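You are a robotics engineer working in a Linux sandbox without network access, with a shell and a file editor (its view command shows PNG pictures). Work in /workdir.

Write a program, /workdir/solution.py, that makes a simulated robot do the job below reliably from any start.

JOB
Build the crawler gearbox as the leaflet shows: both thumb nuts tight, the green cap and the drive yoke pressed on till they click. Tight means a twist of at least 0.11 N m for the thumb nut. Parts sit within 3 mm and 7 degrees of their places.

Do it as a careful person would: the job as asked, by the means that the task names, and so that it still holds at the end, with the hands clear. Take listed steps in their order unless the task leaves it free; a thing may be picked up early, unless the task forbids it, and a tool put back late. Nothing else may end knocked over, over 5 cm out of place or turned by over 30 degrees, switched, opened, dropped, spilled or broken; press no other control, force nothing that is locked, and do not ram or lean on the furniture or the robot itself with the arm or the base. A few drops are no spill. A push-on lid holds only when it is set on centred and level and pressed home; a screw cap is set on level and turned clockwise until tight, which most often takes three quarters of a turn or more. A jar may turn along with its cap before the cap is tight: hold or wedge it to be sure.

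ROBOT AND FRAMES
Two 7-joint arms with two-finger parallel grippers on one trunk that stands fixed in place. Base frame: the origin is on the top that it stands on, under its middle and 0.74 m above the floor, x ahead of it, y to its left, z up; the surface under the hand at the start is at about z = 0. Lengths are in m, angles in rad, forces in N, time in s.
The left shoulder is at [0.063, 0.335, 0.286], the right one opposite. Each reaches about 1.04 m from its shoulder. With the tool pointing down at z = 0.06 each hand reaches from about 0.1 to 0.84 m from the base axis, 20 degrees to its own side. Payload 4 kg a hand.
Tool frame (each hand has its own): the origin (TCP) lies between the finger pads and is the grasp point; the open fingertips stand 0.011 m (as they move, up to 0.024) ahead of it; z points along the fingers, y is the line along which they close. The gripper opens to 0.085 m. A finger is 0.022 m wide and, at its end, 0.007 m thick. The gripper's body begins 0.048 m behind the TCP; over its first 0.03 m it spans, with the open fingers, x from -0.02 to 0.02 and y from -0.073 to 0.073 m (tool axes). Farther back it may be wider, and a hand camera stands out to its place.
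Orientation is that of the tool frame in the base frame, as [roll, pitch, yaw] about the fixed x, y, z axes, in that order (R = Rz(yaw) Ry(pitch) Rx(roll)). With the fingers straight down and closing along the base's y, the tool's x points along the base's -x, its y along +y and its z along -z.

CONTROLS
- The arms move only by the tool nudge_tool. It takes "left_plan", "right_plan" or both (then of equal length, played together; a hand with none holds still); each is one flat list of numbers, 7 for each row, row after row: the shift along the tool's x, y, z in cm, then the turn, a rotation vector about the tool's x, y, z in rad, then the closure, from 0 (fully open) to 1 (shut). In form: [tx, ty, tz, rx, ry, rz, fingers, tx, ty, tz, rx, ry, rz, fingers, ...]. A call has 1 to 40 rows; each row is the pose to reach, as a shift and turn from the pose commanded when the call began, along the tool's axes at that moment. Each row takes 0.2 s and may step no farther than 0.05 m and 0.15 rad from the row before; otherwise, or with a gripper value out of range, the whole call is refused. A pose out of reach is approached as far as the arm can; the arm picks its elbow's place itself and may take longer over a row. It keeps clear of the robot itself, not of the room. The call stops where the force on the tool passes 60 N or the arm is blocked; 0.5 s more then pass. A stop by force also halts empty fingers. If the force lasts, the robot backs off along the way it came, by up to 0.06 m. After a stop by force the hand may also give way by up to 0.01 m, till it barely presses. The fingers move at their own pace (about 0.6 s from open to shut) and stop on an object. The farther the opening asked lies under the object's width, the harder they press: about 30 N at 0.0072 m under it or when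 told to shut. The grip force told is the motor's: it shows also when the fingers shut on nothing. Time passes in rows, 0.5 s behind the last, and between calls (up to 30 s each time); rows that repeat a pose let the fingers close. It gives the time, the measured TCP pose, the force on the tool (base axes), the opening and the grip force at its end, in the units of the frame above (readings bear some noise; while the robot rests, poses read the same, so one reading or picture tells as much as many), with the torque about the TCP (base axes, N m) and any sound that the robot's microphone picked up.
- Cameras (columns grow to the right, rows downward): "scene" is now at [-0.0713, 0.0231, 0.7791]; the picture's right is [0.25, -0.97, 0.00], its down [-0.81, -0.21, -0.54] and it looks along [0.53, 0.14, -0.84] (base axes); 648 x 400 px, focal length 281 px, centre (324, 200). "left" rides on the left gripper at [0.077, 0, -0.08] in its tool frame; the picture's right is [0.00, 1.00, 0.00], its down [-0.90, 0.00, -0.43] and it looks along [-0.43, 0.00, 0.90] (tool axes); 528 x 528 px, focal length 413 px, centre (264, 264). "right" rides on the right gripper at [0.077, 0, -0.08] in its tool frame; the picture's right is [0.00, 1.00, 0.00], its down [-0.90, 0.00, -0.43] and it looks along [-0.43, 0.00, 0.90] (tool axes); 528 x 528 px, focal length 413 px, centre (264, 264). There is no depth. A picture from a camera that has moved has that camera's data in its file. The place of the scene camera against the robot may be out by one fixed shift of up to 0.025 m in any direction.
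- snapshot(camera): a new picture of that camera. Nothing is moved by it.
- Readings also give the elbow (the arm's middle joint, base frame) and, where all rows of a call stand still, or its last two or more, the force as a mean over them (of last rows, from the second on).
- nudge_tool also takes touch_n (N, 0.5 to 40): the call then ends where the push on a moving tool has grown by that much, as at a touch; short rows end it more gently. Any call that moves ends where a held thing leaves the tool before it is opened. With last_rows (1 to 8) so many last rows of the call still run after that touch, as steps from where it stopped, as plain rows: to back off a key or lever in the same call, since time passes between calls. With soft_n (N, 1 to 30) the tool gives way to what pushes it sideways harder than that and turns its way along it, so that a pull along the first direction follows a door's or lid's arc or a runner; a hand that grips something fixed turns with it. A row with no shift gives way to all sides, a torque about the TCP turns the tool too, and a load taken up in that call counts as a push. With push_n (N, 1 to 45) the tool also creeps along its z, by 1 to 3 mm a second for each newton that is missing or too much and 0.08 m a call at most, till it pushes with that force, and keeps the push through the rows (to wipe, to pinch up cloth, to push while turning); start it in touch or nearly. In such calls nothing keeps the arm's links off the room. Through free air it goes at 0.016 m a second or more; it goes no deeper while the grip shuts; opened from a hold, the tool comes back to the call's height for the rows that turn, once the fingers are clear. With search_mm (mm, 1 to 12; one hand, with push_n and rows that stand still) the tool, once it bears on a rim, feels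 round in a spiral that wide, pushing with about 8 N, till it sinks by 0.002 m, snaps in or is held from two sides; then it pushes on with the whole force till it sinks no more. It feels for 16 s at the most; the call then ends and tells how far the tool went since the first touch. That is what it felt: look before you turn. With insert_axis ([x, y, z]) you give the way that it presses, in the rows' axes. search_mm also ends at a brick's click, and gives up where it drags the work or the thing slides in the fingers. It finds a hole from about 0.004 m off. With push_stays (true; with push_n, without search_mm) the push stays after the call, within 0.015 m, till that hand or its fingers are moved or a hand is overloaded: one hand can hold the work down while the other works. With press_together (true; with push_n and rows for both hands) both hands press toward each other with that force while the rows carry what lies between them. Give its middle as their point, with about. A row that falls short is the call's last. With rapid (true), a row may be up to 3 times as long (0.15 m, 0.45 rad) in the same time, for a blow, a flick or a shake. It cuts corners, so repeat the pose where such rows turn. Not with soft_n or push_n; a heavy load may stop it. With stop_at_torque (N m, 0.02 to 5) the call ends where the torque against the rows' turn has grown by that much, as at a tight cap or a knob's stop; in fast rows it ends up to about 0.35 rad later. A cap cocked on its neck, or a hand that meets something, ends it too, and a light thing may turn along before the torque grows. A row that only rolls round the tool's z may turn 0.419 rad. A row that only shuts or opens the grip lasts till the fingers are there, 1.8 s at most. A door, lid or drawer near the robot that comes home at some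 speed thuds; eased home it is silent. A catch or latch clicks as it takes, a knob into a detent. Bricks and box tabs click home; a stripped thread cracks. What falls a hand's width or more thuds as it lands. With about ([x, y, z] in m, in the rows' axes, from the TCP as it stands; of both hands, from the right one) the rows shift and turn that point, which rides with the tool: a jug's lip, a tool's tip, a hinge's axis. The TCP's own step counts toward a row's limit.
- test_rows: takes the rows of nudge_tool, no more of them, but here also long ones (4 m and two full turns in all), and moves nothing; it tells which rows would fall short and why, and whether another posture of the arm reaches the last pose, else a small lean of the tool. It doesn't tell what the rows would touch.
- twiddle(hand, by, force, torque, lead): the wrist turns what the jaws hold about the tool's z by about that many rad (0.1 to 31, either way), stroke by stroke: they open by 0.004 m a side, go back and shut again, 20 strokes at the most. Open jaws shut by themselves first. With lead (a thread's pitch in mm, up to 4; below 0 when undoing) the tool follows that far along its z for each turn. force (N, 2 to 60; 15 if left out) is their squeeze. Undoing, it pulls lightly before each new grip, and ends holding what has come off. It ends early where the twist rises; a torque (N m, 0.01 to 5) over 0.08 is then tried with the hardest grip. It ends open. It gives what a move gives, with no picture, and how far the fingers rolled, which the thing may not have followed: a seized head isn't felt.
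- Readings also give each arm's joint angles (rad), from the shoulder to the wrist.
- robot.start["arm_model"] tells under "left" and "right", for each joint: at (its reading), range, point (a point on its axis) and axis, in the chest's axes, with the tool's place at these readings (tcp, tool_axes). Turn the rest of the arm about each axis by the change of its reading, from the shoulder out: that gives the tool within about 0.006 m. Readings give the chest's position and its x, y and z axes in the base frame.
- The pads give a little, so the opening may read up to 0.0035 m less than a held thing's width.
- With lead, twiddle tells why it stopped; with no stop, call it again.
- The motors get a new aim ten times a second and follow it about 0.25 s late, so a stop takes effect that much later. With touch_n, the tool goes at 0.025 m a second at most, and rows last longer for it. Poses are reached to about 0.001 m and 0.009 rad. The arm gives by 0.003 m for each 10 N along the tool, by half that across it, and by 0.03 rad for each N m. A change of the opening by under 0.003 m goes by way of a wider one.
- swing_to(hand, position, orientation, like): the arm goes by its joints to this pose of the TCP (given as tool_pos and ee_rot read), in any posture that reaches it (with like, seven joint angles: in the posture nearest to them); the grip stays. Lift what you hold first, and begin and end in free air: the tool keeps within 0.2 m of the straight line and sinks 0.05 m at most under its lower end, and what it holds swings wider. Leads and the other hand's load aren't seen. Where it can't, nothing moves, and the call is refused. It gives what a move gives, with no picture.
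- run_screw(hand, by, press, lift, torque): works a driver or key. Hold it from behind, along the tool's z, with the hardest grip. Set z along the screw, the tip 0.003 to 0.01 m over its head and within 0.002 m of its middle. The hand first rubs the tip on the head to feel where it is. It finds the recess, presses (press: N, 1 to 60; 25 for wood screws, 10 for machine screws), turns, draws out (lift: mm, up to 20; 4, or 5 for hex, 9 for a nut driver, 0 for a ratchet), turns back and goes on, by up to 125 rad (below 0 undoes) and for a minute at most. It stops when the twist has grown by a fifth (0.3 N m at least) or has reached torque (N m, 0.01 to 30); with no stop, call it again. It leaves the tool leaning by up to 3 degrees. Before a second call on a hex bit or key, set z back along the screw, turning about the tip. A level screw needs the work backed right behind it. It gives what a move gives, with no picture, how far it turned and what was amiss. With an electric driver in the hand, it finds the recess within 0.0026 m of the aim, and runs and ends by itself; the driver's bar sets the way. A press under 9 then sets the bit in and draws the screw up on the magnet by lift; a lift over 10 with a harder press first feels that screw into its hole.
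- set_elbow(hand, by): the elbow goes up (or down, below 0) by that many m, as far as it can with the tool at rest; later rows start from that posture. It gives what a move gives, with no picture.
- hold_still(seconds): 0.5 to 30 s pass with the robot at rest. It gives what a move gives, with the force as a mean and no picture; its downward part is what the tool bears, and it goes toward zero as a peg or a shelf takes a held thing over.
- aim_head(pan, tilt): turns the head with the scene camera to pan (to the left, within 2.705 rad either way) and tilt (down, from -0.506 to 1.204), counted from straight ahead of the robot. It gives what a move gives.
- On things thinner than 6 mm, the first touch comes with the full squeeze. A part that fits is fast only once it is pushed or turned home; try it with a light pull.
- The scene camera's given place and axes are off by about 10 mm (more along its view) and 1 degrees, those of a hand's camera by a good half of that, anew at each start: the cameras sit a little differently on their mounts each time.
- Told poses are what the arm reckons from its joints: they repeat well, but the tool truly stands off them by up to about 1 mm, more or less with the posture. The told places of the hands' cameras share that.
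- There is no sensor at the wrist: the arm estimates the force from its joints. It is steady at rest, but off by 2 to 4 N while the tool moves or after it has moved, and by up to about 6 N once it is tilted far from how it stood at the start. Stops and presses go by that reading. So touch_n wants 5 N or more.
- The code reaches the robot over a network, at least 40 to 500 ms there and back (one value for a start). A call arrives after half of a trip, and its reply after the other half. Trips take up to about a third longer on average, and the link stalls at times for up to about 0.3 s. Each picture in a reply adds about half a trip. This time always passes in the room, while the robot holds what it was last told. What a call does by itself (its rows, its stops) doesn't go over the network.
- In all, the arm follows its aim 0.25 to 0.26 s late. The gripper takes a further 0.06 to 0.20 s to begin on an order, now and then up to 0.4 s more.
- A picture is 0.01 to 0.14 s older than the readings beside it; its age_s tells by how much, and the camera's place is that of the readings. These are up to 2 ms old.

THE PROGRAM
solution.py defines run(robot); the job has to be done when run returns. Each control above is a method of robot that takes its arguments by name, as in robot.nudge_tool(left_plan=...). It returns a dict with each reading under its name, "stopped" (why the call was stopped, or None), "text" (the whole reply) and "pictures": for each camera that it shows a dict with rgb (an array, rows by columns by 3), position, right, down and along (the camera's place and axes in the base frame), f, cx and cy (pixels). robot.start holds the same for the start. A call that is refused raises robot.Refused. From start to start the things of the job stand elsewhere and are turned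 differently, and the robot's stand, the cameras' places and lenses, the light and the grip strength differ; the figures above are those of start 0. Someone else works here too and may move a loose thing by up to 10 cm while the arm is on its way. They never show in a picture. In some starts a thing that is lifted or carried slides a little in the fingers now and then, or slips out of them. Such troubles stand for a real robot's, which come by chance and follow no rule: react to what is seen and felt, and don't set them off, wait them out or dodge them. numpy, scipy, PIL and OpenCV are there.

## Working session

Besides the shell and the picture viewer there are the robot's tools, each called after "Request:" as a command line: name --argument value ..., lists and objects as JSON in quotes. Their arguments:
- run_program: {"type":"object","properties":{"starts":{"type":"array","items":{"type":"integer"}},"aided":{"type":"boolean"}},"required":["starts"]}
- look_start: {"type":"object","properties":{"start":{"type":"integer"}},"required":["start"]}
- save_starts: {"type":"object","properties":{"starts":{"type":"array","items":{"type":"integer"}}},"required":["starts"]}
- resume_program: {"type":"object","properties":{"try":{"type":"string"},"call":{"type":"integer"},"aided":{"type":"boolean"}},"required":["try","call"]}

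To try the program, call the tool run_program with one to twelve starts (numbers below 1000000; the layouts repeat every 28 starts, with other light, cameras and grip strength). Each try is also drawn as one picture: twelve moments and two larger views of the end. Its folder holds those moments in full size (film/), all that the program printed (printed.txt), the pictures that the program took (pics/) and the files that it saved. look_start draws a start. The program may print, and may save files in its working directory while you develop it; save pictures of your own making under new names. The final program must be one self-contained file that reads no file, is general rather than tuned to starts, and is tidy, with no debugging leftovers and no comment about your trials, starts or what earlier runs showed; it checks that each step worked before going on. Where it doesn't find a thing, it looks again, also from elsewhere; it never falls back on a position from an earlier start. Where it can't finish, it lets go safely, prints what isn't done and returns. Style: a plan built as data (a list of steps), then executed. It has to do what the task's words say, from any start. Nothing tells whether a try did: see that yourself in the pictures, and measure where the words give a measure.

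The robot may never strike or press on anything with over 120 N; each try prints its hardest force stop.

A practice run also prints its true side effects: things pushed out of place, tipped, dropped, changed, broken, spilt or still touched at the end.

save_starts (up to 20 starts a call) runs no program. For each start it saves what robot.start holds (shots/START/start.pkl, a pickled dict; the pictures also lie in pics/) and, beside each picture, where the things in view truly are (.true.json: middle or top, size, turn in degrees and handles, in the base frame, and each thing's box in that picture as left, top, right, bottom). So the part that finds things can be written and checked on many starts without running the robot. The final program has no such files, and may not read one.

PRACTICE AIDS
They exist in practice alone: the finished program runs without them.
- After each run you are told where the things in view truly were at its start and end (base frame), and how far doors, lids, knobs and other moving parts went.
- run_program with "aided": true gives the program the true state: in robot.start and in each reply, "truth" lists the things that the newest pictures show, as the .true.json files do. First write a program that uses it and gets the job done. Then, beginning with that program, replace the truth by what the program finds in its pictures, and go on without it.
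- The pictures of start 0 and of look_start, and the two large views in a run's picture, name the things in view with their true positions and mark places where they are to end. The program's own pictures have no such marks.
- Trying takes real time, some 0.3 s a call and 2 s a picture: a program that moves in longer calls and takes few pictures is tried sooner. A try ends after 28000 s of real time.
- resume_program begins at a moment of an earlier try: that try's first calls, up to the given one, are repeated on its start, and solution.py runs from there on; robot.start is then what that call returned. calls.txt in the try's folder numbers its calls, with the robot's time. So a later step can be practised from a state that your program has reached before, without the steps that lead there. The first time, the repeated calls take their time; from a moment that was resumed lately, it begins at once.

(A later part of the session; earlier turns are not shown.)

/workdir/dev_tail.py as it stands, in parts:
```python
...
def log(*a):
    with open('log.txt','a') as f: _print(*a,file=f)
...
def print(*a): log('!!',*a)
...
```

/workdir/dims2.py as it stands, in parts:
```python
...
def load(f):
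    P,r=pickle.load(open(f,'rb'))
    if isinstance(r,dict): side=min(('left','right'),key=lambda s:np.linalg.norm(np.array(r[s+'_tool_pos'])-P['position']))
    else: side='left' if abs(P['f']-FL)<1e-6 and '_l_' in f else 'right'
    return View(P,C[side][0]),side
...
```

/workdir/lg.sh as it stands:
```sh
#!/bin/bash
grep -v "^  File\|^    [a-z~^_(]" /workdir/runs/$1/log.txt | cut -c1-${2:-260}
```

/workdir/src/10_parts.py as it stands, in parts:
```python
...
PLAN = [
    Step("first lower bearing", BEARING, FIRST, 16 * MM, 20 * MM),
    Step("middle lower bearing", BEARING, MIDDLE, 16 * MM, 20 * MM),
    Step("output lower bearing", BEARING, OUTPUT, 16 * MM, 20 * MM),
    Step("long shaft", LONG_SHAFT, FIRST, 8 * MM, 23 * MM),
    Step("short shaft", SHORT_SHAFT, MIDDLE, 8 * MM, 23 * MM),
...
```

Request:
run_program --starts '[28,30,31,32,33,34,36,37,38,39,40,41]'

```text
start 28: the program ran to its end; ended at 429 s after 308 calls; force stops 0; side effects: none; picture: runs/025_start28/film.png
truly, at the start (base frame, m): ball bearing middle [0.065, 0.235, 0.004], turned 177.0 degrees; ball bearing middle [0.158, 0.016, 0.004], turned 118.0 degrees; ball bearing middle [0.451, 0.368, 0.004], turned -44.0 degrees; ball bearing middle [0.351, 0.321, 0.004], turned 58.0 degrees; ball bearing middle [0.147, 0.118, 0.004], turned 103.0 degrees; ball bearing middle [0.097, 0.169, 0.004], turned 50.0 degrees; long shaft middle [0.422, 0.029, 0.039], turned -91.0 degrees; short shaft middle [0.422, -0.016, 0.029], turned -91.0 degrees; output shaft middle [0.423, 0.074, 0.034], turned -91.0 degrees; small gear middle [0.151, -0.043, 0.008], turned -12.0 degrees; idler gear middle [0.142, -0.196, 0.008], turned -34.0 degrees; large gear middle [0.243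, 0.188, 0.008], turned -24.0 degrees; spur gear middle [0.378, -0.191, 0.006], turned -86.0 degrees; bearing bridge middle [0.356, 0.012, 0.016], turned -90.0 degrees; spacer middle [0.388, -0.286, 0.012], turned 9.0 degrees; spacer middle [0.472, -0.302, 0.012], turned -131.0 degrees
truly, at the end (base frame, m): ball bearing middle [0.065, 0.235, 0.004], turned 177.0 degrees; ball bearing middle [0.277, 0.045, 0.02], turned 117.0 degrees; ball bearing middle [0.451, 0.368, 0.004], turned -44.0 degrees; ball bearing middle [0.351, 0.321, 0.004], turned 58.0 degrees; ball bearing middle [0.229, -0.022, 0.008], turned 28.0 degrees; ball bearing middle [0.097, 0.169, 0.004], turned 50.0 degrees; long shaft middle [0.422, 0.029, 0.039], turned -91.0 degrees; short shaft middle [0.422, -0.016, 0.029], turned -91.0 degrees; output shaft middle [0.423, 0.074, 0.034], turned -91.0 degrees; small gear middle [0.151, -0.043, 0.008], turned -12.0 degrees; idler gear middle [0.142, -0.196, 0.008], turned -34.0 degrees; large gear middle [0.243, 0.188, 0.008], turned -24.0 degrees; spur gear middle [0.378, -0.191, 0.006], turned -86.0 degrees; bearing bridge middle [0.356, 0.012, 0.016], turned -90.0 degrees; spacer middle [0.388, -0.286, 0.012], turned 9.0 degrees; spacer middle [0.472, -0.302, 0.012], turned -131.0 degrees
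~~~~~~~~~~~~~~~~~~~^~~~~~~~~~~~~
TypeError: can't multiply sequence by non-int of type 'numpy.bool'

start 30: the program ran to its end; ended at 492 s after 316 calls; force stops 0; side effects: none; picture: runs/025_start30/film.png
truly, at the start (base frame, m): ball bearing middle [0.377, -0.102, 0.004], turned -147.0 degrees; ball bearing middle [0.134, 0.025, 0.004], turned 87.0 degrees; ball bearing middle [0.062, 0.145, 0.004], turned 92.0 degrees; ball bearing middle [0.255, 0.139, 0.004], turned 77.0 degrees; ball bearing middle [0.348, 0.258, 0.004], turned 98.0 degrees; ball bearing middle [0.149, 0.074, 0.004], turned 5.0 degrees; long shaft middle [0.382, 0.035, 0.039], turned -90.0 degrees; short shaft middle [0.382, -0.01, 0.029], turned -90.0 degrees; output shaft middle [0.382, 0.08, 0.034], turned -90.0 degrees; small gear middle [0.153, -0.092, 0.008], turned -172.0 degrees; idler gear middle [0.217, -0.285, 0.008], turned -136.0 degrees; large gear middle [0.048, -0.224, 0.008], turned 10.0 degrees; spur gear middle [0.314, -0.272, 0.006], turned -33.0 degrees; bearing bridge middle [0.311, -0.081, 0.016], turned -89.0 degrees; spacer middle [0.047, -0.071, 0.012], turned 117.0 degrees; spacer middle [0.106, -0.092, 0.012], turned 77.0 degrees
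truly, at the end (base frame, m): ball bearing middle [0.377, -0.102, 0.004], turned -147.0 degrees; ball bearing middle [0.227, -0.005, 0.02], turned 133.0 degrees; ball bearing middle [0.062, 0.145, 0.004], turned 92.0 degrees; ball bearing middle [0.255, 0.139, 0.004], turned 77.0 degrees; ball bearing middle [0.348, 0.258, 0.004], turned 98.0 degrees; ball bearing middle [0.208, -0.011, 0.023], turned 10.0 degrees; long shaft middle [0.382, 0.035, 0.039], turned -90.0 degrees; short shaft middle [0.382, -0.01, 0.029], turned -90.0 degrees; output shaft middle [0.382, 0.08, 0.034], turned -90.0 degrees; small gear middle [0.153, -0.092, 0.008], turned -172.0 degrees; idler gear middle [0.217, -0.285, 0.008], turned -136.0 degrees; large gear middle [0.048, -0.224, 0.008], turned 10.0 degrees; spur gear middle [0.314, -0.272, 0.006], turned -33.0 degrees; bearing bridge middle [0.311, -0.081, 0.016], turned -89.0 degrees; spacer middle [0.047, -0.071, 0.012], turned 117.0 degrees; spacer middle [0.106, -0.092, 0.012], turned 77.0 degrees
~~~~~~~~~~~~~~~~~~~^~~~~~~~~~~~~
TypeError: can't multiply sequence by non-int of type 'numpy.bool'

start 31: the program ran to its end; ended at 463 s after 308 calls; force stops 0; side effects: none; picture: runs/025_start31/film.png
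truly, at the start (base frame, m): ball bearing middle [0.053, 0.178, 0.004], turned -64.0 degrees; ball bearing middle [0.175, 0.28, 0.004], turned 0.0 degrees; ball bearing middle [-0.004, 0.085, 0.004], turned 22.0 degrees; ball bearing middle [0.382, -0.019, 0.004], turned 75.0 degrees; ball bearing middle [0.201, 0.196, 0.004], turned -139.0 degrees; ball bearing middle [0.131, 0.019, 0.004], turned 5.0 degrees; long shaft middle [0.38, 0.135, 0.039], turned -99.0 degrees; short shaft middle [0.373, 0.091, 0.029], turned -99.0 degrees; output shaft middle [0.386, 0.18, 0.034], turned -99.0 degrees; small gear middle [0.151, -0.053, 0.008], turned 93.0 degrees; idler gear middle [0.383, -0.249, 0.008], turned 26.0 degrees; large gear middle [0.246, -0.184, 0.008], turned 20.0 degrees; spur gear middle [0.058, -0.083, 0.006], turned -8.0 degrees; bearing bridge middle [0.316, -0.05, 0.016], turned -91.0 degrees; spacer middle [0.41, -0.095, 0.012], turned 91.0 degrees; spacer middle [0.412, -0.188, 0.012], turned 165.0 degrees
truly, at the end (base frame, m): ball bearing middle [0.053, 0.178, 0.004], turned -64.0 degrees; ball bearing middle [0.175, 0.28, 0.004], turned 0.0 degrees; ball bearing middle [-0.004, 0.085, 0.004], turned 22.0 degrees; ball bearing middle [0.442, 0.024, 0.004], turned 73.0 degrees; ball bearing middle [0.201, 0.196, 0.004], turned -139.0 degrees; ball bearing middle [0.227, 0.045, 0.02], turned 65.0 degrees; long shaft middle [0.38, 0.135, 0.039], turned -99.0 degrees; short shaft middle [0.373, 0.091, 0.029], turned -99.0 degrees; small gear middle [0.151, -0.053, 0.008], turned 93.0 degrees; idler gear middle [0.383, -0.249, 0.008], turned 26.0 degrees; large gear middle [0.246, -0.184, 0.008], turned 20.0 degrees; spur gear middle [0.058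, -0.083, 0.006], turned -8.0 degrees; bearing bridge middle [0.316, -0.05, 0.016], turned -91.0 degrees; spacer middle [0.41, -0.095, 0.012], turned 91.0 degrees; spacer middle [0.412, -0.188, 0.012], turned 165.0 degrees; thumb nut middle [0.28, 0.266, 0.009], turned 18.0 degrees
~~~~~~~~~~~~~~~~~~~^~~~~~~~~~~~~
TypeError: can't multiply sequence by non-int of type 'numpy.bool'

start 32: the program ran to its end; ended at 881 s after 573 calls; force stops 0; side effects: none; picture: runs/025_start32/film.png
truly, at the start (base frame, m): ball bearing middle [0.073, -0.056, 0.004], turned -107.0 degrees; ball bearing middle [0.226, 0.278, 0.004], turned 74.0 degrees; ball bearing middle [0.142, 0.011, 0.004], turned 167.0 degrees; ball bearing middle [0.31, 0.171, 0.004], turned 180.0 degrees; ball bearing middle [0.337, 0.316, 0.004], turned -136.0 degrees; ball bearing middle [0.197, 0.23, 0.004], turned 106.0 degrees; long shaft middle [0.375, 0.069, 0.039], turned -86.0 degrees; short shaft middle [0.378, 0.024, 0.029], turned -86.0 degrees; output shaft middle [0.372, 0.114, 0.034], turned -86.0 degrees; small gear middle [0.115, -0.038, 0.008], turned -179.0 degrees; idler gear middle [0.341, -0.111, 0.008], turned -40.0 degrees; large gear middle [0.113, 0.116, 0.008], turned 163.0 degrees; spur gear middle [0.084, -0.223, 0.006], turned -156.0 degrees; bearing bridge middle [0.31, 0.053, 0.016], turned -90.0 degrees; spacer middle [0.382, 0.192, 0.012], turned -35.0 degrees; spacer middle [0.28, -0.103, 0.012], turned -79.0 degrees
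truly, at the end (base frame, m): ball bearing middle [0.073, -0.056, 0.004], turned -107.0 degrees; ball bearing middle [0.226, 0.278, 0.004], turned 74.0 degrees; ball bearing middle [0.227, 0.095, 0.02], turned -148.0 degrees; ball bearing middle [0.227, 0.065, 0.02], turned 180.0 degrees; ball bearing middle [0.227, 0.02, 0.02], turned 107.0 degrees; long shaft middle [0.227, 0.096, 0.041], turned -85.0 degrees; short shaft middle [0.227, 0.065, 0.031], turned -85.0 degrees; output shaft middle [0.227, 0.02, 0.036], turned -85.0 degrees; small gear middle [0.227, 0.096, 0.031], turned -135.0 degrees; idler gear middle [0.248, 0.04, 0.025], turned -33.0 degrees; large gear middle [0.113, 0.116, 0.008], turned 163.0 degrees; spur gear middle [0.084, -0.223, 0.006], turned -156.0 degrees; bearing bridge middle [0.31, 0.053, 0.016], turned -90.0 degrees; spacer middle [0.382, 0.192, 0.012], turned -35.0 degrees; spacer middle [0.28, -0.103, 0.012], turned -79.0 degrees; thumb nut middle [0.351, 0.376, 0.009], turned -27.0 degrees
~~~~~~~~~~~~~~~~~~~^~~~~~~~~~~~~
TypeError: can't multiply sequence by non-int of type 'numpy.bool'

start 33: the program ran to its end; ended at 1722 s after 1124 calls; force stops 0; side effects: none; picture: runs/025_start33/film.png
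truly, at the start (base frame, m): ball bearing middle [0.265, 0.057, 0.004], turned 49.0 degrees; ball bearing middle [0.389, 0.059, 0.004], turned 73.0 degrees; ball bearing middle [0.294, 0.19, 0.004], turned 63.0 degrees; ball bearing middle [0.159, -0.066, 0.004], turned 148.0 degrees; ball bearing middle [0.125, 0.132, 0.004], turned 70.0 degrees; ball bearing middle [0.18, 0.296, 0.004], turned -99.0 degrees; long shaft middle [0.468, 0.005, 0.039], turned -88.0 degrees; short shaft middle [0.469, -0.04, 0.029], turned -88.0 degrees; output shaft middle [0.467, 0.05, 0.034], turned -88.0 degrees; small gear middle [0.348, -0.222, 0.008], turned -136.0 degrees; idler gear middle [0.438, -0.369, 0.008], turned 107.0 degrees; large gear middle [0.176, -0.262, 0.008], turned 164.0 degrees; spur gear middle [0.431, -0.246, 0.006], turned 161.0 degrees; bearing bridge middle [0.398, -0.071, 0.016], turned -96.0 degrees; spacer middle [0.268, -0.366, 0.012], turned -40.0 degrees; thumb nut middle [0.423, 0.159, 0.009], turned -140.0 degrees
truly, at the end (base frame, m): ball bearing middle [0.229, 0.036, 0.004], turned 93.0 degrees; ball bearing middle [0.277, -0.055, 0.02], turned 148.0 degrees; ball bearing middle [0.277, -0.055, 0.049], turned 72.0 degrees; ball bearing middle [0.18, 0.296, 0.004], turned -99.0 degrees; long shaft middle [0.277, -0.055, 0.041], turned 115.0 degrees; short shaft middle [0.278, -0.085, 0.031], turned -86.0 degrees; output shaft middle [0.277, -0.13, 0.036], turned -88.0 degrees; small gear middle [0.277, -0.055, 0.031], turned -136.0 degrees; idler gear middle [0.278, -0.085, 0.031], turned 108.0 degrees; large gear middle [0.277, -0.13, 0.031], turned 164.0 degrees; spur gear middle [0.431, -0.246, 0.006], turned 161.0 degrees;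 bearing bridge middle [0.278, -0.092, 0.045], turned -90.0 degrees; spacer middle [0.277, -0.01, 0.028], turned 42.0 degrees; spacer middle [0.277, -0.175, 0.028], turned -40.0 degrees; thumb nut middle [0.423, 0.159, 0.009], turned -140.0 degrees; thumb nut middle [0.199, 0.123, 0.009], turned 95.0 degrees
~~~~~~~~~~~~~~~~~~~^~~~~~~~~~~~~
TypeError: can't multiply sequence by non-int of type 'numpy.bool'

start 34: the program ran to its end; ended at 1266 s after 852 calls; force stops 0; side effects: none; picture: runs/025_start34/film.png
truly, at the start (base frame, m): ball bearing middle [0.272, 0.139, 0.004], turned -84.0 degrees; ball bearing middle [0.244, 0.361, 0.004], turned 149.0 degrees; ball bearing middle [0.349, 0.221, 0.004], turned -27.0 degrees; ball bearing middle [0.366, 0.14, 0.004], turned -69.0 degrees; ball bearing middle [0.155, 0.006, 0.004], turned -88.0 degrees; ball bearing middle [0.146, 0.105, 0.004], turned -175.0 degrees; long shaft middle [0.4, -0.015, 0.039], turned -96.0 degrees; short shaft middle [0.395, -0.06, 0.029], turned -96.0 degrees; output shaft middle [0.405, 0.029, 0.034], turned -96.0 degrees; small gear middle [0.44, -0.297, 0.008], turned -63.0 degrees; idler gear middle [0.364, -0.264, 0.008], turned 32.0 degrees; large gear middle [0.406, -0.18, 0.008], turned -157.0 degrees; spur gear middle [0.271, -0.243, 0.006], turned -156.0 degrees; bearing bridge middle [0.329, -0.071, 0.016], turned -86.0 degrees; spacer middle [0.302, 0.207, 0.012], turned -138.0 degrees; spacer middle [0.158, -0.239, 0.012], turned -131.0 degrees
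truly, at the end (base frame, m): ball bearing middle [0.244, 0.361, 0.004], turned 149.0 degrees; ball bearing middle [0.349, 0.221, 0.004], turned -27.0 degrees; ball bearing middle [0.369, 0.142, 0.004], turned -84.0 degrees; ball bearing middle [0.227, -0.005, 0.02], turned -15.0 degrees; long shaft middle [0.227, -0.005, 0.041], turned -96.0 degrees; short shaft middle [0.227, -0.035, 0.031], turned -97.0 degrees; output shaft middle [0.227, -0.08, 0.036], turned -81.0 degrees; small gear middle [0.227, -0.005, 0.031], turned -63.0 degrees; idler gear middle [0.227, -0.035, 0.031], turned 32.0 degrees; large gear middle [0.228, -0.08, 0.031], turned 158.0 degrees; spur gear middle [0.271, -0.243, 0.006], turned -156.0 degrees; bearing bridge middle [0.227, -0.042, 0.045], turned -90.0 degrees; spacer middle [0.227, 0.04, 0.028], turned -127.0 degrees; thumb nut middle [0.208, 0.191, 0.009], turned -32.0 degrees; thumb nut middle [0.103, -0.009, 0.009], turned 134.0 degrees; retaining cap middle [0.138, -0.062, 0.008], turned -112.0 degrees
~~~~~~~~~~~~~~~~~~~^~~~~~~~~~~~~
TypeError: can't multiply sequence by non-int of type 'numpy.bool'

start 36: the program ran to its end; ended at 370 s after 260 calls; force stops 0; side effects: none; picture: runs/025_start36/film.png
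truly, at the start (base frame, m): ball bearing middle [0.173, 0.038, 0.004], turned 21.0 degrees; ball bearing middle [0.272, 0.345, 0.004], turned 13.0 degrees; ball bearing middle [0.356, 0.169, 0.004], turned 30.0 degrees; ball bearing middle [0.426, 0.192, 0.004], turned -52.0 degrees; ball bearing middle [0.317, 0.26, 0.004], turned 26.0 degrees; ball bearing middle [0.428, 0.315, 0.004], turned 130.0 degrees; long shaft middle [0.464, 0.079, 0.039], turned -93.0 degrees; short shaft middle [0.462, 0.034, 0.029], turned -93.0 degrees; output shaft middle [0.466, 0.124, 0.034], turned -93.0 degrees; small gear middle [0.162, -0.013, 0.008], turned -78.0 degrees; idler gear middle [0.37, -0.239, 0.008], turned 64.0 degrees; large gear middle [0.191, -0.34, 0.008], turned 177.0 degrees; spur gear middle [0.499, -0.281, 0.006], turned 57.0 degrees; bearing bridge middle [0.383, 0.012, 0.016], turned -77.0 degrees; spacer middle [0.47, -0.112, 0.012], turned -19.0 degrees; spacer middle [0.427, 0.246, 0.012], turned 65.0 degrees
truly, at the end (base frame, m): ball bearing middle [0.087, 0.088, 0.004], turned 30.0 degrees; ball bearing middle [0.272, 0.345, 0.004], turned 13.0 degrees; small gear middle [0.162, -0.013, 0.008], turned -78.0 degrees; idler gear middle [0.37, -0.239, 0.008], turned 64.0 degrees; large gear middle [0.191, -0.34, 0.008], turned 177.0 degrees; spur gear middle [0.499, -0.281, 0.006], turned 57.0 degrees; bearing bridge middle [0.383, 0.012, 0.016], turned -77.0 degrees; spacer middle [0.47, -0.112, 0.012], turned -19.0 degrees; thumb nut middle [0.112, 0.198, 0.009], turned 108.0 degrees; thumb nut middle [0.168, 0.098, 0.009], turned 80.0 degrees; retaining cap middle [0.449, -0.036, 0.008], turned -113.0 degrees; drive yoke middle [0.119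, -0.028, 0.012], turned 174.0 degrees; plate rest middle [0.383, 0.01, 0.006], turned -77.0 degrees; shaft holder middle [0.464, 0.079, 0.009], turned -93.0 degrees
~~~~~~~~~~~~~~~~~~~^~~~~~~~~~~~~
TypeError: can't multiply sequence by non-int of type 'numpy.bool'

start 37: the program ran to its end; ended at 897 s after 614 calls; force stops 0; side effects: none; picture: runs/025_start37/film.png
truly, at the start (base frame, m): ball bearing middle [0.209, -0.19, 0.004], turned 34.0 degrees; ball bearing middle [0.134, 0.029, 0.004], turned 50.0 degrees; ball bearing middle [0.414, -0.173, 0.004], turned -92.0 degrees; ball bearing middle [0.361, 0.182, 0.004], turned 29.0 degrees; ball bearing middle [0.436, 0.104, 0.004], turned 6.0 degrees; ball bearing middle [0.129, 0.142, 0.004], turned 63.0 degrees; long shaft middle [0.375, 0.035, 0.039], turned -92.0 degrees; short shaft middle [0.373, -0.01, 0.029], turned -92.0 degrees; output shaft middle [0.377, 0.08, 0.034], turned -92.0 degrees; small gear middle [0.147, -0.189, 0.008], turned 158.0 degrees; idler gear middle [0.422, -0.086, 0.008], turned -54.0 degrees; large gear middle [0.282, -0.233, 0.008], turned -143.0 degrees; spur gear middle [0.193, -0.33, 0.006], turned -74.0 degrees; bearing bridge middle [0.307, -0.042, 0.016], turned -92.0 degrees; spacer middle [0.494, -0.242, 0.012], turned 75.0 degrees; spacer middle [0.34, -0.165, 0.012], turned -86.0 degrees
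truly, at the end (base frame, m): ball bearing middle [0.414, -0.173, 0.004], turned -92.0 degrees; ball bearing middle [0.361, 0.182, 0.004], turned 29.0 degrees; ball bearing middle [0.436, 0.104, 0.004], turned 6.0 degrees; ball bearing middle [0.227, -0.08, 0.02], turned 63.0 degrees; output shaft middle [0.227, -0.08, 0.036], turned -93.0 degrees; small gear middle [0.227, -0.005, 0.031], turned 158.0 degrees; idler gear middle [0.227, -0.035, 0.031], turned -9.0 degrees; large gear middle [0.263, -0.177, 0.008], turned -61.0 degrees; spur gear middle [0.193, -0.33, 0.006], turned -74.0 degrees; bearing bridge middle [0.309, -0.042, 0.016], turned -89.0 degrees; spacer middle [0.494, -0.242, 0.012], turned 75.0 degrees; spacer middle [0.34, -0.165, 0.012], turned -86.0 degrees; thumb nut middle [0.241, 0.281, 0.009], turned 106.0 degrees; thumb nut middle [0.063, 0.202, 0.009], turned 122.0 degrees; retaining cap middle [0.087, -0.085, 0.008], turned -30.0 degrees; drive yoke middle [0.15, -0.105, 0.012], turned 38.0 degrees
~~~~~~~~~~~~~~~~~~~^~~~~~~~~~~~~
TypeError: can't multiply sequence by non-int of type 'numpy.bool'

start 38: the program ran to its end; ended at 419 s after 275 calls; force stops 0; side effects: none; picture: runs/025_start38/film.png
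truly, at the start (base frame, m): ball bearing middle [0.41, -0.171, 0.004], turned -174.0 degrees; ball bearing middle [0.421, 0.147, 0.004], turned -47.0 degrees; ball bearing middle [0.224, 0.002, 0.004], turned -70.0 degrees; ball bearing middle [0.172, 0.033, 0.004], turned 6.0 degrees; ball bearing middle [0.156, -0.122, 0.004], turned -81.0 degrees; ball bearing middle [0.279, 0.071, 0.004], turned 46.0 degrees; long shaft middle [0.446, 0.019, 0.039], turned -104.0 degrees; short shaft middle [0.435, -0.025, 0.029], turned -104.0 degrees; output shaft middle [0.456, 0.063, 0.034], turned -104.0 degrees; small gear middle [0.132, -0.198, 0.008], turned -169.0 degrees; idler gear middle [0.238, -0.374, 0.008], turned -138.0 degrees; large gear middle [0.154, -0.035, 0.008], turned -140.0 degrees; spur gear middle [0.318, -0.302, 0.006], turned 70.0 degrees; bearing bridge middle [0.36, -0.097, 0.016], turned -90.0 degrees; spacer middle [0.248, -0.244, 0.012], turned -158.0 degrees; spacer middle [0.199, 0.07, 0.012], turned 98.0 degrees
truly, at the end (base frame, m): ball bearing middle [0.41, -0.171, 0.004], turned -174.0 degrees; ball bearing middle [0.421, 0.147, 0.004], turned -47.0 degrees; ball bearing middle [0.224, 0.002, 0.004], turned -70.0 degrees; ball bearing middle [0.172, 0.033, 0.004], turned 6.0 degrees; ball bearing middle [0.156, -0.122, 0.004], turned -81.0 degrees; ball bearing middle [0.279, 0.071, 0.004], turned 46.0 degrees; long shaft middle [0.446, 0.019, 0.039], turned -104.0 degrees; short shaft middle [0.435, -0.025, 0.029], turned -104.0 degrees; output shaft middle [0.456, 0.063, 0.034], turned -104.0 degrees; small gear middle [0.132, -0.198, 0.008], turned -169.0 degrees; idler gear middle [0.238, -0.374, 0.008], turned -138.0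 degrees; large gear middle [0.154, -0.035, 0.008], turned -140.0 degrees; spur gear middle [0.318, -0.302, 0.006], turned 70.0 degrees; bearing bridge middle [0.36, -0.097, 0.016], turned -90.0 degrees; spacer middle [0.248, -0.244, 0.012], turned -158.0 degrees; spacer middle [0.199, 0.07, 0.012], turned 98.0 degrees
~~~~~~~~~~~~~~~~~~~^~~~~~~~~~~~~
TypeError: can't multiply sequence by non-int of type 'numpy.bool'

start 39: the program ran to its end; ended at 2456 s after 1412 calls; force stops 0; side effects: none; picture: runs/025_start39/film.png
truly, at the start (base frame, m): ball bearing middle [0.3, 0.139, 0.004], turned -164.0 degrees; ball bearing middle [0.247, 0.221, 0.004], turned 18.0 degrees; ball bearing middle [0.469, -0.05, 0.004], turned -108.0 degrees; ball bearing middle [0.428, 0.178, 0.004], turned 140.0 degrees; ball bearing middle [0.41, -0.095, 0.004], turned 167.0 degrees; ball bearing middle [0.154, 0.052, 0.004], turned -12.0 degrees; long shaft middle [0.422, 0.065, 0.039], turned -87.0 degrees; short shaft middle [0.424, 0.02, 0.029], turned -87.0 degrees; output shaft middle [0.419, 0.11, 0.034], turned -87.0 degrees; small gear middle [0.133, -0.135, 0.008], turned 49.0 degrees; idler gear middle [0.185, -0.204, 0.008], turned -150.0 degrees; large gear middle [0.354, -0.156, 0.008], turned -122.0 degrees; spur gear middle [0.048, -0.141, 0.006], turned 137.0 degrees; bearing bridge middle [0.36, 0.003, 0.016], turned -90.0 degrees; spacer middle [0.454, 0.3, 0.012], turned -74.0 degrees; spacer middle [0.48, 0.128, 0.012], turned 118.0 degrees
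truly, at the end (base frame, m): ball bearing middle [0.278, 0.015, 0.049], turned 17.0 degrees; ball bearing middle [0.277, -0.03, 0.049], turned 137.0 degrees; short shaft middle [0.277, 0.015, 0.031], turned -87.0 degrees; idler gear middle [0.277, 0.015, 0.031], turned -150.0 degrees; large gear middle [0.277, -0.03, 0.031], turned -122.0 degrees; spur gear middle [0.277, 0.045, 0.059], turned 138.0 degrees; bearing bridge middle [0.277, 0.008, 0.045], turned -90.0 degrees; thumb nut middle [0.277, 0.09, 0.054], turned -37.0 degrees; thumb nut middle [0.277, -0.075, 0.054], turned 81.0 degrees; retaining cap middle [0.277, 0.045, 0.073], turned -52.0 degrees; drive yoke middle [0.277, -0.03, 0.066], turned 92.0 degrees

start 40: the program ran to its end; ended at 896 s after 620 calls; force stops 0; side effects: none; picture: runs/025_start40/film.png
truly, at the start (base frame, m): ball bearing middle [0.161, -0.089, 0.004], turned -2.0 degrees; ball bearing middle [0.216, 0.264, 0.004], turned 140.0 degrees; ball bearing middle [0.194, 0.118, 0.004], turned -51.0 degrees; ball bearing middle [0.295, 0.159, 0.004], turned -109.0 degrees; ball bearing middle [0.115, -0.054, 0.004], turned -133.0 degrees; ball bearing middle [0.435, 0.308, 0.004], turned 144.0 degrees; long shaft middle [0.435, 0.067, 0.039], turned -88.0 degrees; short shaft middle [0.436, 0.022, 0.029], turned -88.0 degrees; output shaft middle [0.433, 0.112, 0.034], turned -88.0 degrees; small gear middle [0.374, 0.177, 0.008], turned -133.0 degrees; idler gear middle [0.151, -0.227, 0.008], turned 138.0 degrees; large gear middle [0.15, 0.05, 0.008], turned 19.0 degrees; spur gear middle [0.173, -0.145, 0.006], turned 6.0 degrees; bearing bridge middle [0.37, -0.015, 0.016], turned -88.0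 degrees; spacer middle [0.297, -0.201, 0.012], turned -15.0 degrees; spacer middle [0.431, -0.237, 0.012], turned -48.0 degrees
truly, at the end (base frame, m): ball bearing middle [0.216, 0.264, 0.004], turned 140.0 degrees; ball bearing middle [0.277, -0.03, 0.02], turned -105.0 degrees; ball bearing middle [0.115, -0.054, 0.004], turned -133.0 degrees; ball bearing middle [0.435, 0.308, 0.004], turned 144.0 degrees; output shaft middle [0.277, -0.03, 0.036], turned -88.0 degrees; small gear middle [0.278, 0.045, 0.031], turned -134.0 degrees; idler gear middle [0.278, 0.016, 0.031], turned 139.0 degrees; large gear middle [0.147, 0.139, 0.008], turned 19.0 degrees; spur gear middle [0.173, -0.145, 0.006], turned 6.0 degrees; bearing bridge middle [0.37, -0.015, 0.016], turned -88.0 degrees; spacer middle [0.297, -0.201, 0.012], turned -15.0 degrees; spacer middle [0.431, -0.237, 0.012], turned -48.0 degrees; thumb nut middle [0.366, 0.29, 0.009], turned 63.0 degrees; retaining cap middle [0.414, -0.148, 0.008], turned -24.0 degrees; drive yoke middle [0.43, -0.058, 0.012], turned -55.0 degrees; plate rest middle [0.37, -0.016, 0.006], turned -88.0 degrees
~~~~~~~~~~~~~~~~~~~^~~~~~~~~~~~~
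TypeError: can't multiply sequence by non-int of type 'numpy.bool'

start 41: the program ran to its end; ended at 514 s after 312 calls; force stops 0; side effects: none; picture: runs/025_start41/film.png
truly, at the start (base frame, m): ball bearing middle [0.268, 0.184, 0.004], turned -161.0 degrees; ball bearing middle [0.334, 0.155, 0.004], turned -26.0 degrees; ball bearing middle [0.147, 0.084, 0.004], turned 14.0 degrees; ball bearing middle [0.192, 0.208, 0.004], turned -155.0 degrees; ball bearing middle [0.27, 0.266, 0.004], turned 152.0 degrees; ball bearing middle [0.043, 0.25, 0.004], turned 37.0 degrees; long shaft middle [0.391, 0.018, 0.039], turned -103.0 degrees; short shaft middle [0.381, -0.026, 0.029], turned -103.0 degrees; output shaft middle [0.401, 0.062, 0.034], turned -103.0 degrees; small gear middle [0.299, -0.248, 0.008], turned 32.0 degrees; idler gear middle [0.275, -0.189, 0.008], turned -174.0 degrees; large gear middle [0.175, -0.237, 0.008], turned 20.0 degrees; spur gear middle [0.428, -0.299, 0.006], turned 81.0 degrees; bearing bridge middle [0.31, -0.047, 0.016], turned -90.0 degrees; spacer middle [0.28, 0.142, 0.012], turned 177.0 degrees; spacer middle [0.334, -0.173, 0.012], turned 161.0 degrees
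truly, at the end (base frame, m): ball bearing middle [0.268, 0.184, 0.004], turned -161.0 degrees; ball bearing middle [0.28, 0.062, 0.004], turned -19.0 degrees; ball bearing middle [0.227, -0.005, 0.02], turned 14.0 degrees; ball bearing middle [0.192, 0.208, 0.004], turned -155.0 degrees; ball bearing middle [0.27, 0.266, 0.004], turned 152.0 degrees; ball bearing middle [0.043, 0.25, 0.004], turned 37.0 degrees; long shaft middle [0.391, 0.018, 0.039], turned -103.0 degrees; short shaft middle [0.381, -0.026, 0.029], turned -103.0 degrees; output shaft middle [0.401, 0.062, 0.034], turned -103.0 degrees; small gear middle [0.299, -0.248, 0.008], turned 32.0 degrees; idler gear middle [0.275, -0.189, 0.008], turned -174.0 degrees; large gear middle [0.175, -0.237, 0.008], turned 20.0 degrees; spur gear middle [0.428, -0.299, 0.006], turned 81.0 degrees; bearing bridge middle [0.31, -0.047, 0.016], turned -90.0 degrees; spacer middle [0.28, 0.142, 0.012], turned 177.0 degrees; spacer middle [0.334, -0.173, 0.012], turned 161.0 degrees
~~~~~~~~~~~~~~~~~~~^~~~~~~~~~~~~
TypeError: can't multiply sequence by non-int of type 'numpy.bool'
```

```bash
cd /workdir; W=900 python3 sm.py 025_start{28,30,31,32,33,34,36,37,38,39,40,41} | sed 's/TypeError.*//' ; ./lg.sh 025_start28 | tail -8; cat pk_state.py; cat t26.py
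```

```text
== 025_start28 
  1: DROP bearing [276 15 87]; !right hand did not get there: test; chk v37 -0.2/0.16/0.00; seek v37; ex v42 [227 -21 7] t0.39 y0.01 a1; 
== 025_start30 
  -: El369; El368; El368; 
  1: DROP bearing [226 -35 92]; !right hand did not get there: test; chk v37 -0.6/0.17/0.00; seek v37; ex v42 [207 -11 22] t0.36 y0.02 a1; 
== 025_start31 
  -: El368; survey 21 {'drive yoke': [[96, 304], [113, -162]]}; 
  1: !fingers did not close on bearing; chk v36 -1.4/0.13/0.00; seek v36; ex v41 [441 24 3] t0.00 y0.00 a0; 
== 025_start32 
  -: El369; El370; El372; El371; El371; 
  2: S; 
  6: A R h0.26 l0.25 t0.00 s12 #452; put [138 -30 27] h0.26 l0.25; 
  7: DROP idler gear [243 40 94]; !right hand did not get there: test; chk v76 0.1/0.18/0.06; seek v76; ex v81 [247 39 25] t0.24 y0.01 a1; 
== 025_start33 
  -: El369; El368; 
  3: LOST [467 3 87]; !left hand did not get there: stopped in row 10 (left hand): ; chk v49 0.1/0.23/0.02; seek v49; ex v54 [339 -77 4] t1.57 y-1.15 a1; A L h-1.15 l0.45 t-1.57 s12 #399; put [102 -175 63] h0.42 l-1.12; chk v56 -0.4/0.19/0.01; 
  8: A L h0.00 l0.25 t0.00 s12 #650; put [182 -225 24] h0.00 l0.25; 
  9: A L h0.00 l0.65 t0.00 s12 #720; put [160 18 28] h0.52 l0.65; 
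  10: A R h0.26 l0.25 t0.00 s12 #781; put [288 -255 27] h0.26 l0.25; 
  11: <thud>; DROP bridge [300 -88 96]; !left hand did not get there: test; chk v115 -0.0/0.28/0.07; seek v115; ex v120 [348 -88 13] t0.00 y1.83 a1; put [398 -70 35] h-1.67 l0.00; chk v122 -0.3/0.25/0.07; 
  13: LOST [295 189 87]; !right hand did not get there: stopped in row 11 (right hand); chk v139 -0.7/0.16/0.00; seek v139; ex v144 [229 36 3] t0.00 y0.00 a0; 
== 025_start34 
  -: El404; El404; El404; El381; El374; El374; El370; 
  5: A R h1.83 l0.25 t0.00 s12 #413; put [319 92 50] h1.83 l0.25; 
  8: A R h2.88 l0.25 t0.00 s12 #562; put [365 -227 24] h1.83 l0.25; 
  9: A L h-0.26 l0.25 t0.00 s12 #628; put [182 -224 27] h-0.26 l0.25; 
  12: DROP bearing [366 138 87]; !right hand did not get there: test; chk v109 0.3/0.15/0.00; seek v109; ex v114 [369 141 3] t0.00 y0.00 a0; 
== 025_start36 
  -: El437; El437; El437; El126; survey 21 {'drive yoke': [[119, -28], [287, -514]]}; 
  0: !bearing is not seen clearly; chk v30 0.7/0.10/0.00; seek v30; ex v35 [87 88 3] t0.00 y0.00 a0; 
== 025_start37 
  -: El368; El369; El368; 
  8: loc v76 0.42/0.66; DROP large gear [236 -106 96]; !left hand did not get there: test; chk v79 -0.2/0.14/0.02; seek v79; ex v84 [263 -178 7] t0.00 y0.00 a0; 
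== 025_start38 
  -: Er164; El368; El368; 
  0: !fingers touched something beside bearing; chk v30 1.5/0.20/0.00; seek v30; ex v35 [224 1 3] t0.00 y0.00 a0; 
== 025_start39 
  0: S; S; S; !first lower bearing does not go on; put [185 44 26] h1.64 l0.00; chk v38 -0.1/0.15/0.00; 
  16: A R h0.52 l0.25 t0.00 s12 #926; put [200 225 27] h0.52 l0.25; 
  18: S; 
  19: <thud>; DROP green cap [299 -154 91]; !left hand did not get there: test; seek v158; ex v163[299 -154 12]-; ex v170[304 -181 8]-; El369; El368; chk v188 1.9/0.66/1.00; END call 1405;
== 025_start40 
  -: survey 21 {'drive yoke': [[430, -57], [283, -514]]}; 
  2: S; 
  4: S; 
  7: A L h-0.52 l0.25 t0.00 s12 #505; put [198 -223 25] h-0.52 l0.25; 
  8: !large gear is not seen clearly; chk v82 0.3/0.20/0.01; seek v82; ex v87 [146 138 7] t0.00 y0.00 a0; 
== 025_start41 
  -: El368; El368; 
  1: <thud>; DROP bearing [266 36 93]; !right hand did not get there: test; chk v37 0.0/0.19/0.00; seek v37; ex v42 [280 62 3] t0.00 y0.00 a0; 
ine 1561, in pick
                                ~~~~~~~~~~~~~~~~~~~~^^^^^^
                                                                 ~~~~~~~~~~^^^^^^^^^^^^
                                      ~~~~~~~~~~~~~~~~~~~^~~~~~~~~~~~~
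TypeError: can't multiply sequence by non-int of type 'numpy.bool'

left [499.8 329.6 600.1] -0.0 -0.6 [0.255, -0.033, 0.244, 1.108, 0.01, 1.47, -0.003]
right [214.7 -23.6 125.7] 3.07 0.15 [1.194, 0.339, -0.047, 2.159, 0.281, 0.623, 1.609]
import pickle as _pk
_KINDS={k.name:k for k in [s.kind for s in PLAN]}
def _pic(v): return dict(rgb=v.rgb,f=v.focal,cx=v.centre[0]+.5,cy=v.centre[1]+.5,position=v.told.origin,right=v.told.axes[:,0],down=v.told.axes[:,1],along=v.told.axes[:,2])
def _dump(o,f):
    class P(_pk.Pickler):
        def persistent_id(s,o):
            if isinstance(o,Kind): return ('kind',o.name)
            if isinstance(o,View): return ('view',_pic(o),o.eye,o.axes)
            if type(o).__name__=='_Robot' or (isinstance(o,type) and o.__name__=='Refused'): return ('robot',isinstance(o,type))
            if isinstance(o,type) and globals().get(o.__name__) is o: return ('cls',o.__name__)
    with open(f,'wb') as h: P(h).dump(o)
def _undump(f,robot=None):
    class U(_pk.Unpickler):
        def persistent_load(s,p):
            if p[0]=='kind': return _KINDS[p[1]]
            if p[0]=='view': v=View(p[1],np.zeros(6));v.eye,v.axes=p[2:];return v
            if p[0]=='robot': return robot and (robot.Refused if p[1] else robot)
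            return globals()[p[1]]
    return U(open(f,'rb')).load()
from vhead import *
run=sys.argv[1];job,i,calls,n=undump(f'runs/{run}/state{int(sys.argv[2]):02d}.pkl')
T=job.table;part=min(T.listed(PLAN[i].kind),key=lambda p:apart(p.middle,job.bench.hand.base.origin));a=job.choose_approach(part);h=a.hand;pose=a.pose(part)
print(h.side,a.head,a.lean,part.middle)
T.loose.remove(part);hold=pose.frame.relative(part.frame)
up=pose.moved((CRUISE)/a.out[2]*a.out);h.aim=h.pose=up;h.tool=up.frame;h.opening=part.kind.width;job.grasp=Grasp(part,a,hold);ob=T.obstacles()
print('start',up.position,h.joints(up),room([up],h.opening,ob))
for k,p in enumerate(itertools.islice(job.resting_poses(),40)):
    ab=p.at_height(max(up.position[2],p.position[2]+CRUISE));r=h.route(up,ab,h.opening,ob)
    if k<4 or r: print(k,p.position*1000,round(wrap(p.head),2),r and len(r))
    if r: break
for w in h.way([up,up.at_height(.12),up.at_height(.12).gate]): print(w.position*1000,bool(h.joints(w)),round(room([w],h.opening,ob)*1000,1))
```

```bash
cd /workdir; ./lg.sh 025_start38 250 | sed -n '/^STEP 0/,/seek/p'; ./lg.sh 025_start39 250 | sed -n '/^STEP 0/,/^STEP 1 /p'; ./lg.sh 025_start39 250 | sed -n '/^STEP 19/,$p'; ./lg.sh 025_start36 | head -8;  ./lg.sh 025_start34 | head -8; cat t23.py
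```

```text
STEP 0 first lower bearing call 212
 approach bearing [225.6   1.2   0. ] right head 0.00 lean 0.00 turn 0.00 slack 12 call 212
 located v28 [224.8   1.4   0. ] yaw 0.000 shares 1.00 1.00
  #226 nudge_tool {'touch_n': 6.0} t350 [224.6   1.4  31. ] F [1.0, 0.0, 1.9] M [-0.06, 0.27, -0.08] w34.0 stopped in row 9: TOUCH
  #227 nudge_tool {'touch_n': 6.0} t351 [224.6   1.6  31. ] F [0.7, -0.3, 1.2] M [-0.03, 0.2, -0.05] w34.0 stopped in row 4: TOUCH
!! first lower bearing: the fingers touched something beside the bearing
 check v30 dz 1.5 share 0.20 False col 0.00
 seek bearing [224.8   1.4   3.5] v30
STEP 0 first lower bearing call 209
 approach bearing [154.   52.2   0. ] right head 1.57 lean 0.00 turn 0.00 slack 12 call 209
 located v28 [154.1  52.3   0. ] yaw 0.000 shares 1.00 1.00
 watch v29 slide 0.00 w21.6
 watch v30 slide 0.00 w21.6
  #233 nudge_tool {'touch_n': 6.0} t349 [277.1  45.6  45.4] F [1.7, -1.1, -0.9] M [0.22, 0.31, -0.06] w21.6 stopped in row 7: TOUCH
   foot [-37.7  -0.2  18.5] left 4.4
 watch v31 slide 0.00 w21.6
  #236 nudge_tool {'push_n': 10, 'search_mm': 3} t357 [276.3  44.7  45. ] F [0.5, -0.1, 0.8] M [0.18, 0.17, -0.03] w21.6 went since the first touch: [-0.0007, -0.001, 0.0003] | stopped in row 3: it sank and bears again, or is held from two sides
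 watch v32 slide 0.00 w21.6
  #239 nudge_tool {'touch_n': 6.0} t360 [276.3  44.7  45. ] F [0.2, -1.9, 0.9] M [0.49, 0.1, -0.04] w21.6 stopped in row 3: TOUCH
   foot [-37.2  -0.6  18.1] left 4.4
 watch v33 slide 0.00 w21.6
  #242 nudge_tool {'push_n': 10, 'search_mm': 3} t378 [277.3  45.7  44.8] F [0.7, 0.0, 8.5] M [0.05, 0.18, -0.01] w21.6 went since the first touch: [0.0008, 0.0007, -0.0001]
 watch v34 slide 0.00 w21.6
  #245 nudge_tool {'touch_n': 6.0} t381 [277.2  45.3  44.8] F [1.3, -0.4, 0.5] M [0.14, 0.14, -0.08] w21.6 stopped in row 3: TOUCH
   foot [-37.6  -0.2  17.9] left 6.5
 watch v35 slide 0.00 w21.6
  #248 nudge_tool {'push_n': 10, 'search_mm': 3} t389 [276.4  44.7  45. ] F [2.8, 0.3, -0.9] M [0.06, 0.48, -0.15] w21.6 went since the first touch: [-0.0007, -0.001, 0.0002] | stopped in row 3: it sank and bears again, or is held from two sides
 watch v36 slide 0.00 w21.6
  #251 nudge_tool {'touch_n': 6.0} t392 [276.4  44.7  45. ] F [3.0, -0.5, 0.1] M [0.15, 0.5, -0.05] w21.6 stopped in row 3: TOUCH
   foot [-37.4  -0.6  18.1] left 4.1
!! first lower bearing: the first lower bearing does not go on
  #258 nudge_tool {'touch_n': 6.0} t403 [185.2  44.7  26.9] F [1.1, 0.1, 1.8] M [0.1, 0.24, 0.03] w21.6 stopped in row 11: TOUCH
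   foot [-36.9 -92.1   0. ] left 4.0
 set_down [185.   44.8  26.9] head 1.64 lean 0.00
 check v38 dz -0.1 share 0.15 False col 0.00
 approach bearing [185.1  44.9   0. ] right head 1.12 lean 0.00 turn 0.00 slack 12 call 273
 located v40 [185.7  44.9   0. ] yaw 0.000 shares 1.00 1.00
 watch v41 slide 0.00 w21.3
 watch v42 slide 0.00 w21.3
  #297 nudge_tool {'touch_n': 6.0} t461 [277.2  45.9  44.9] F [-0.3, -0.3, 2.4] M [0.13, -0.01, 0.2] w21.3 stopped in row 7: TOUCH
   foot [-37.6  -0.1  17.7] left 3.5
 check v44 dz 0.1 share 1.00 True col 0.65
STEP 1 middle lower bearing call 312
STEP 19 green cap call 1082
 approach green cap [ 311.3 -238.4    0. ] left head -1.57 lean 0.00 turn 0.00 slack 12 call 1082
 located v157 [ 309.7 -240.5    0. ] yaw 0.000 shares 0.98 0.73
 watch v158 slide 0.00 w17.9
  #1100 nudge_tool {} t2020 [ 299.  -154.8  119.7] F [0.0, 0.5, 1.2] M [-0.05, -0.04, -0.25] w30.0 heard: thud
  DROP green cap [ 299.  -154.8   91.5]
!! green cap: the left hand did not get there: test
 seek green cap [ 299.1 -154.9   98.9] v158
 examined v163 [ 299.1 -154.9   12. ] None
 examined v170 [ 304.5 -181.5    8. ] None
 ELBOW left 369 #1242 nudge_tool [266.1 250.4 330.1] [0.4, -0.213, 0.026, 1.967, 0.007, 1.386, 0.227]
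 ELBOW left 368 #1244 nudge_tool [229.2 226.3 329.8] [0.295, -0.271, -0.178, 2.002, -0.042, 1.405, -0.339]
 approach green cap [ 304.2 -182.1    0. ] left head -1.57 lean 0.00 turn 0.00 slack 12 call 1360
 located v184 [ 302.5 -184.2    0. ] yaw 0.000 shares 1.00 0.65
 watch v185 slide 0.00 w17.6
 watch v186 slide -0.50 w17.6
  #1389 nudge_tool {'touch_n': 6.0} t2414 [276.7  42.9  94.9] F [0.6, 0.3, 3.6] M [-0.08, -0.07, -0.11] w17.6 stopped in row 9: TOUCH
   foot [-36.9   0.4  67.4] left 4.3
  #1390 nudge_tool {'push_n': 10} t2416 [277.2  42.8  93.6] F [-1.1, 1.3, 11.3] M [0.01, -0.1, -0.05] w17.6 heard: snap
 check v188 dz 1.9 share 0.66 True col 1.00
END call 1405
 ELBOW left 437 #1 swing_to [474.7 264.8 349.1] [-0.564, 0.469, -1.157, 1.396, 0.428, 1.546, 2.581]
 ELBOW left 437 #2 nudge_tool [474.7 264.8 349.1] [-0.564, 0.469, -1.157, 1.396, 0.428, 1.546, 2.581]
 ELBOW left 437 #3 swing_to [474.7 264.8 349.2] [-0.564, 0.469, -1.157, 1.396, 0.428, 1.546, 2.581]
 ELBOW left 126 [474.7 264.7 349.2] h3.14 l0.00 [210.9 437.2 664. ] [176.9 362.  689. ]
  #4 set_elbow {'by': 0.2} t14 [474.6 264.6 349.3] F [-0.5, -1.0, 0.7] M [0.11, 0.0, 0.17] w85.3 left hand out of reach, approached as far as the arm can: row 1
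cal left [-10.3   4.8   6.   -2.6  -5.6  -5.4] [277.3   8.6   0. ] -1.5715
cal right [ 3.8  5.8 -0.9 -9.6  3.1  2.1] [277.3   7.3  -0. ] -1.5731
survey 21 {'drive yoke': [[119, -28], [287, -514]]}
 ELBOW left 404 #1 swing_to [397.8 230.7 294.8] [-0.611, 0.291, -1.136, 1.738, 0.276, 1.288, 2.553]
 ELBOW left 404 #2 nudge_tool [397.8 230.7 294.8] [-0.611, 0.291, -1.136, 1.738, 0.276, 1.288, 2.553]
 ELBOW left 404 #3 swing_to [397.8 230.7 294.9] [-0.611, 0.291, -1.136, 1.738, 0.276, 1.288, 2.553]
 ELBOW left 91 [397.7 230.7 294.9] h3.14 l0.00 [149.  404.  689.9] [137.  381.  695.8]
 ELBOW left 381 #4 set_elbow [397.7 230.6 294.9] [-0.496, 0.234, -0.951, 1.74, 0.199, 1.271, 2.639]
  #4 set_elbow {'by': 0.2} t14 [397.7 230.6 294.9] F [-0.1, -0.3, 0.7] M [0.14, -0.06, -0.13] w85.1 left hand out of reach, approached as far as the arm can: row 1
 ELBOW left 374 #5 nudge_tool [397.6 230.1 347.4] [-0.518, 0.19, -0.962, 1.602, 0.159, 1.429, 2.684]
 ELBOW left 55 [397.6 230.1 347.4] h3.14 l0.00 [121.1 374.1 700.1] [121.1 374.1 700.1]
from exv import *
import time
ims=[]
for a in sys.argv[1:]:
    r,n=a.split(':');d=exload(r,int(n));k=d['kind'];t=time.time()
    P=[p for p in places_of(k,d['changes'])];V=d['changes'][0].view
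    P=[p for p in P if any(apart(c.view.project(p),c.view.project(d['place']))<12 for c in d['changes'])]
    if P: d['place']=P[0]
    N=[x for x in (x.around(k,d['place']) for x in d['close']+d['changes']*d['same']) if x]
    p=find_stray(k,N,d['views'])
    print(a,k.name,d['place']*1000,len(d['views']),len(N),p and '%s t%.2f a%d ov%s sh%.2f'%(p.middle*1000,np.arccos(min(1,p.frame.axes[2,2])),p.astray,np.array([x.overlap(k,p.frame) for x in N]),fit(d['views'],k.edges,p.frame,shifts(AHEAD,LEFT),0)[1]),'%.1fs'%(time.time()-t))
    L=(d['close']+d['changes'])[:5];ims+=[label(tile(x,k,d['place'],p),a[-7:] if not i else '') for i,x in enumerate(L)]+[np.zeros((150,150,3),np.uint8)]*(5-len(L))
sheet(ims,5)
```

```bash
cd /workdir; cat > t28.py <<'E'
import glob,re,collections,numpy as np
from vhead import PLAN
D=collections.defaultdict(list);E=collections.defaultdict(list)
for f in sorted(glob.glob('runs/02[3-9]_*/log.txt')+glob.glob('runs/03*_*/log.txt')):
    step=None;feet=[]
    for l in open(f):
        if l.startswith('STEP'): step=int(l.split()[1]);feet=[]
        if l.startswith('   foot'):
            v=[float(x) for x in re.findall(r'-?\d+\.?\d*',l)];feet.append(v[2])
        if l.startswith(' check') and 'True' in l and feet:
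            D[step].append(feet[-1]-PLAN[step].seat*1000);feet=[]
for s in sorted(D):
    a=np.array(D[s]);print(s,PLAN[s].name,len(a),np.sort(a).round(1)[[0,len(a)//2]],np.sort(a).round(1)[-7:],'mouth',round((PLAN[s].mouth-PLAN[s].seat)*1000))
E
python3 t28.py; python3 - <<'E'
import json,glob
for f in sorted(glob.glob('/workdir/shots/*/pics/*scene.true.json'))[:3]:
    print([ (t['name'],t.get('size')) for t in (lambda j: j if isinstance(j,list) else j.get('things',j))(json.load(open(f))) if 'base' in t['name'] or 'gearbox' in t['name']])
E
python3 t23.py 025_start39:163 025_start39:170 025_start28:42 025_start30:42 025_start32:81
```

```text
0 first lower bearing 25 [0.2 0.8] [1.1 1.1 1.2 1.2 1.2 1.7 3.8] mouth 4
1 middle lower bearing 21 [-0.3  1. ] [1.2 1.2 1.2 1.4 1.4 1.7 2.2] mouth 4
2 output lower bearing 20 [-16.1   0.9] [1.1 1.3 1.4 1.7 2.2 2.6 3. ] mouth 4
3 long shaft 18 [-0.3  0. ] [ 0.1  0.1  0.1  0.2  0.2  0.3 11.1] mouth 15
4 short shaft 16 [-0.9  0.1] [0.1 0.1 0.2 0.3 0.4 0.5 7.4] mouth 15
5 output shaft 16 [-0.4 -0.1] [0.  0.  0.  0.  0.1 0.2 7. ] mouth 15
6 small gear 16 [-0.4  0.1] [0.1 0.1 0.1 0.1 0.3 0.3 0.8] mouth 51
7 idler gear 15 [-0.2  0. ] [0.1 0.2 0.2 0.2 0.3 0.3 0.4] mouth 30
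8 large gear 13 [-0.3  0. ] [0.  0.  0.1 0.1 0.2 0.2 0.4] mouth 41
9 first spacer 10 [-1.8  0. ] [-0.1  0.   0.   0.1  0.1  0.2  0.3] mouth 46
10 second spacer 11 [-0.6  0. ] [ 0.   0.   0.1  0.2  0.3  0.3 40.6] mouth 46
11 bridge 10 [-0.1  0.5] [0.2 0.3 0.5 0.5 0.6 0.9 1.2] mouth 34
12 first upper bearing 9 [0.5 0.8] [0.6 0.8 0.8 1.  1.1 1.1 1.1] mouth 28
13 middle upper bearing 8 [0.4 1. ] [0.5 0.6 0.8 1.  1.1 1.4 2.3] mouth 7
14 output upper bearing 5 [-46.2   1. ] [-46.2   0.3   1.    1.    1.5] mouth 18
15 first thumb nut 5 [5.7 6. ] [5.7 5.8 6.  6.1 6.4] mouth 16
16 second thumb nut 4 [5.8 6. ] [5.8 5.8 6.  6.9] mouth 16
17 spur gear 4 [-0.2 -0.1] [-0.2 -0.2 -0.1  0.2] mouth 21
18 drive yoke 4 [0.5 0.8] [0.5 0.6 0.8 9.5] mouth 11
19 green cap 4 [0.9 2.2] [0.9 2.  2.2 2.4] mouth 9
[]
[]
[]
025_start39:163 green cap [ 299.11 -154.91   12.  ] 3 0 None 0.0s
025_start39:170 green cap [ 304.45 -181.54    8.  ] 3 3 None 0.2s
025_start28:42 bearing [231.85 -24.72  12.  ] 3 2 [227.11 -21.24   7.88] t0.39 a1 ov[0.74 0.85] sh0.90 0.1s
025_start30:42 bearing [205.61 -11.64  22.  ] 3 2 [207.9  -11.4   22.22] t0.36 a1 ov[0.91 0.89] sh1.00 0.1s
025_start32:81 idler gear [249.05  40.97  28.  ] 3 5 [246.98  39.87  25.31] t0.24 a1 ov[0.92 0.91 0.91 0.91 0.93] sh0.95 0.3s
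```

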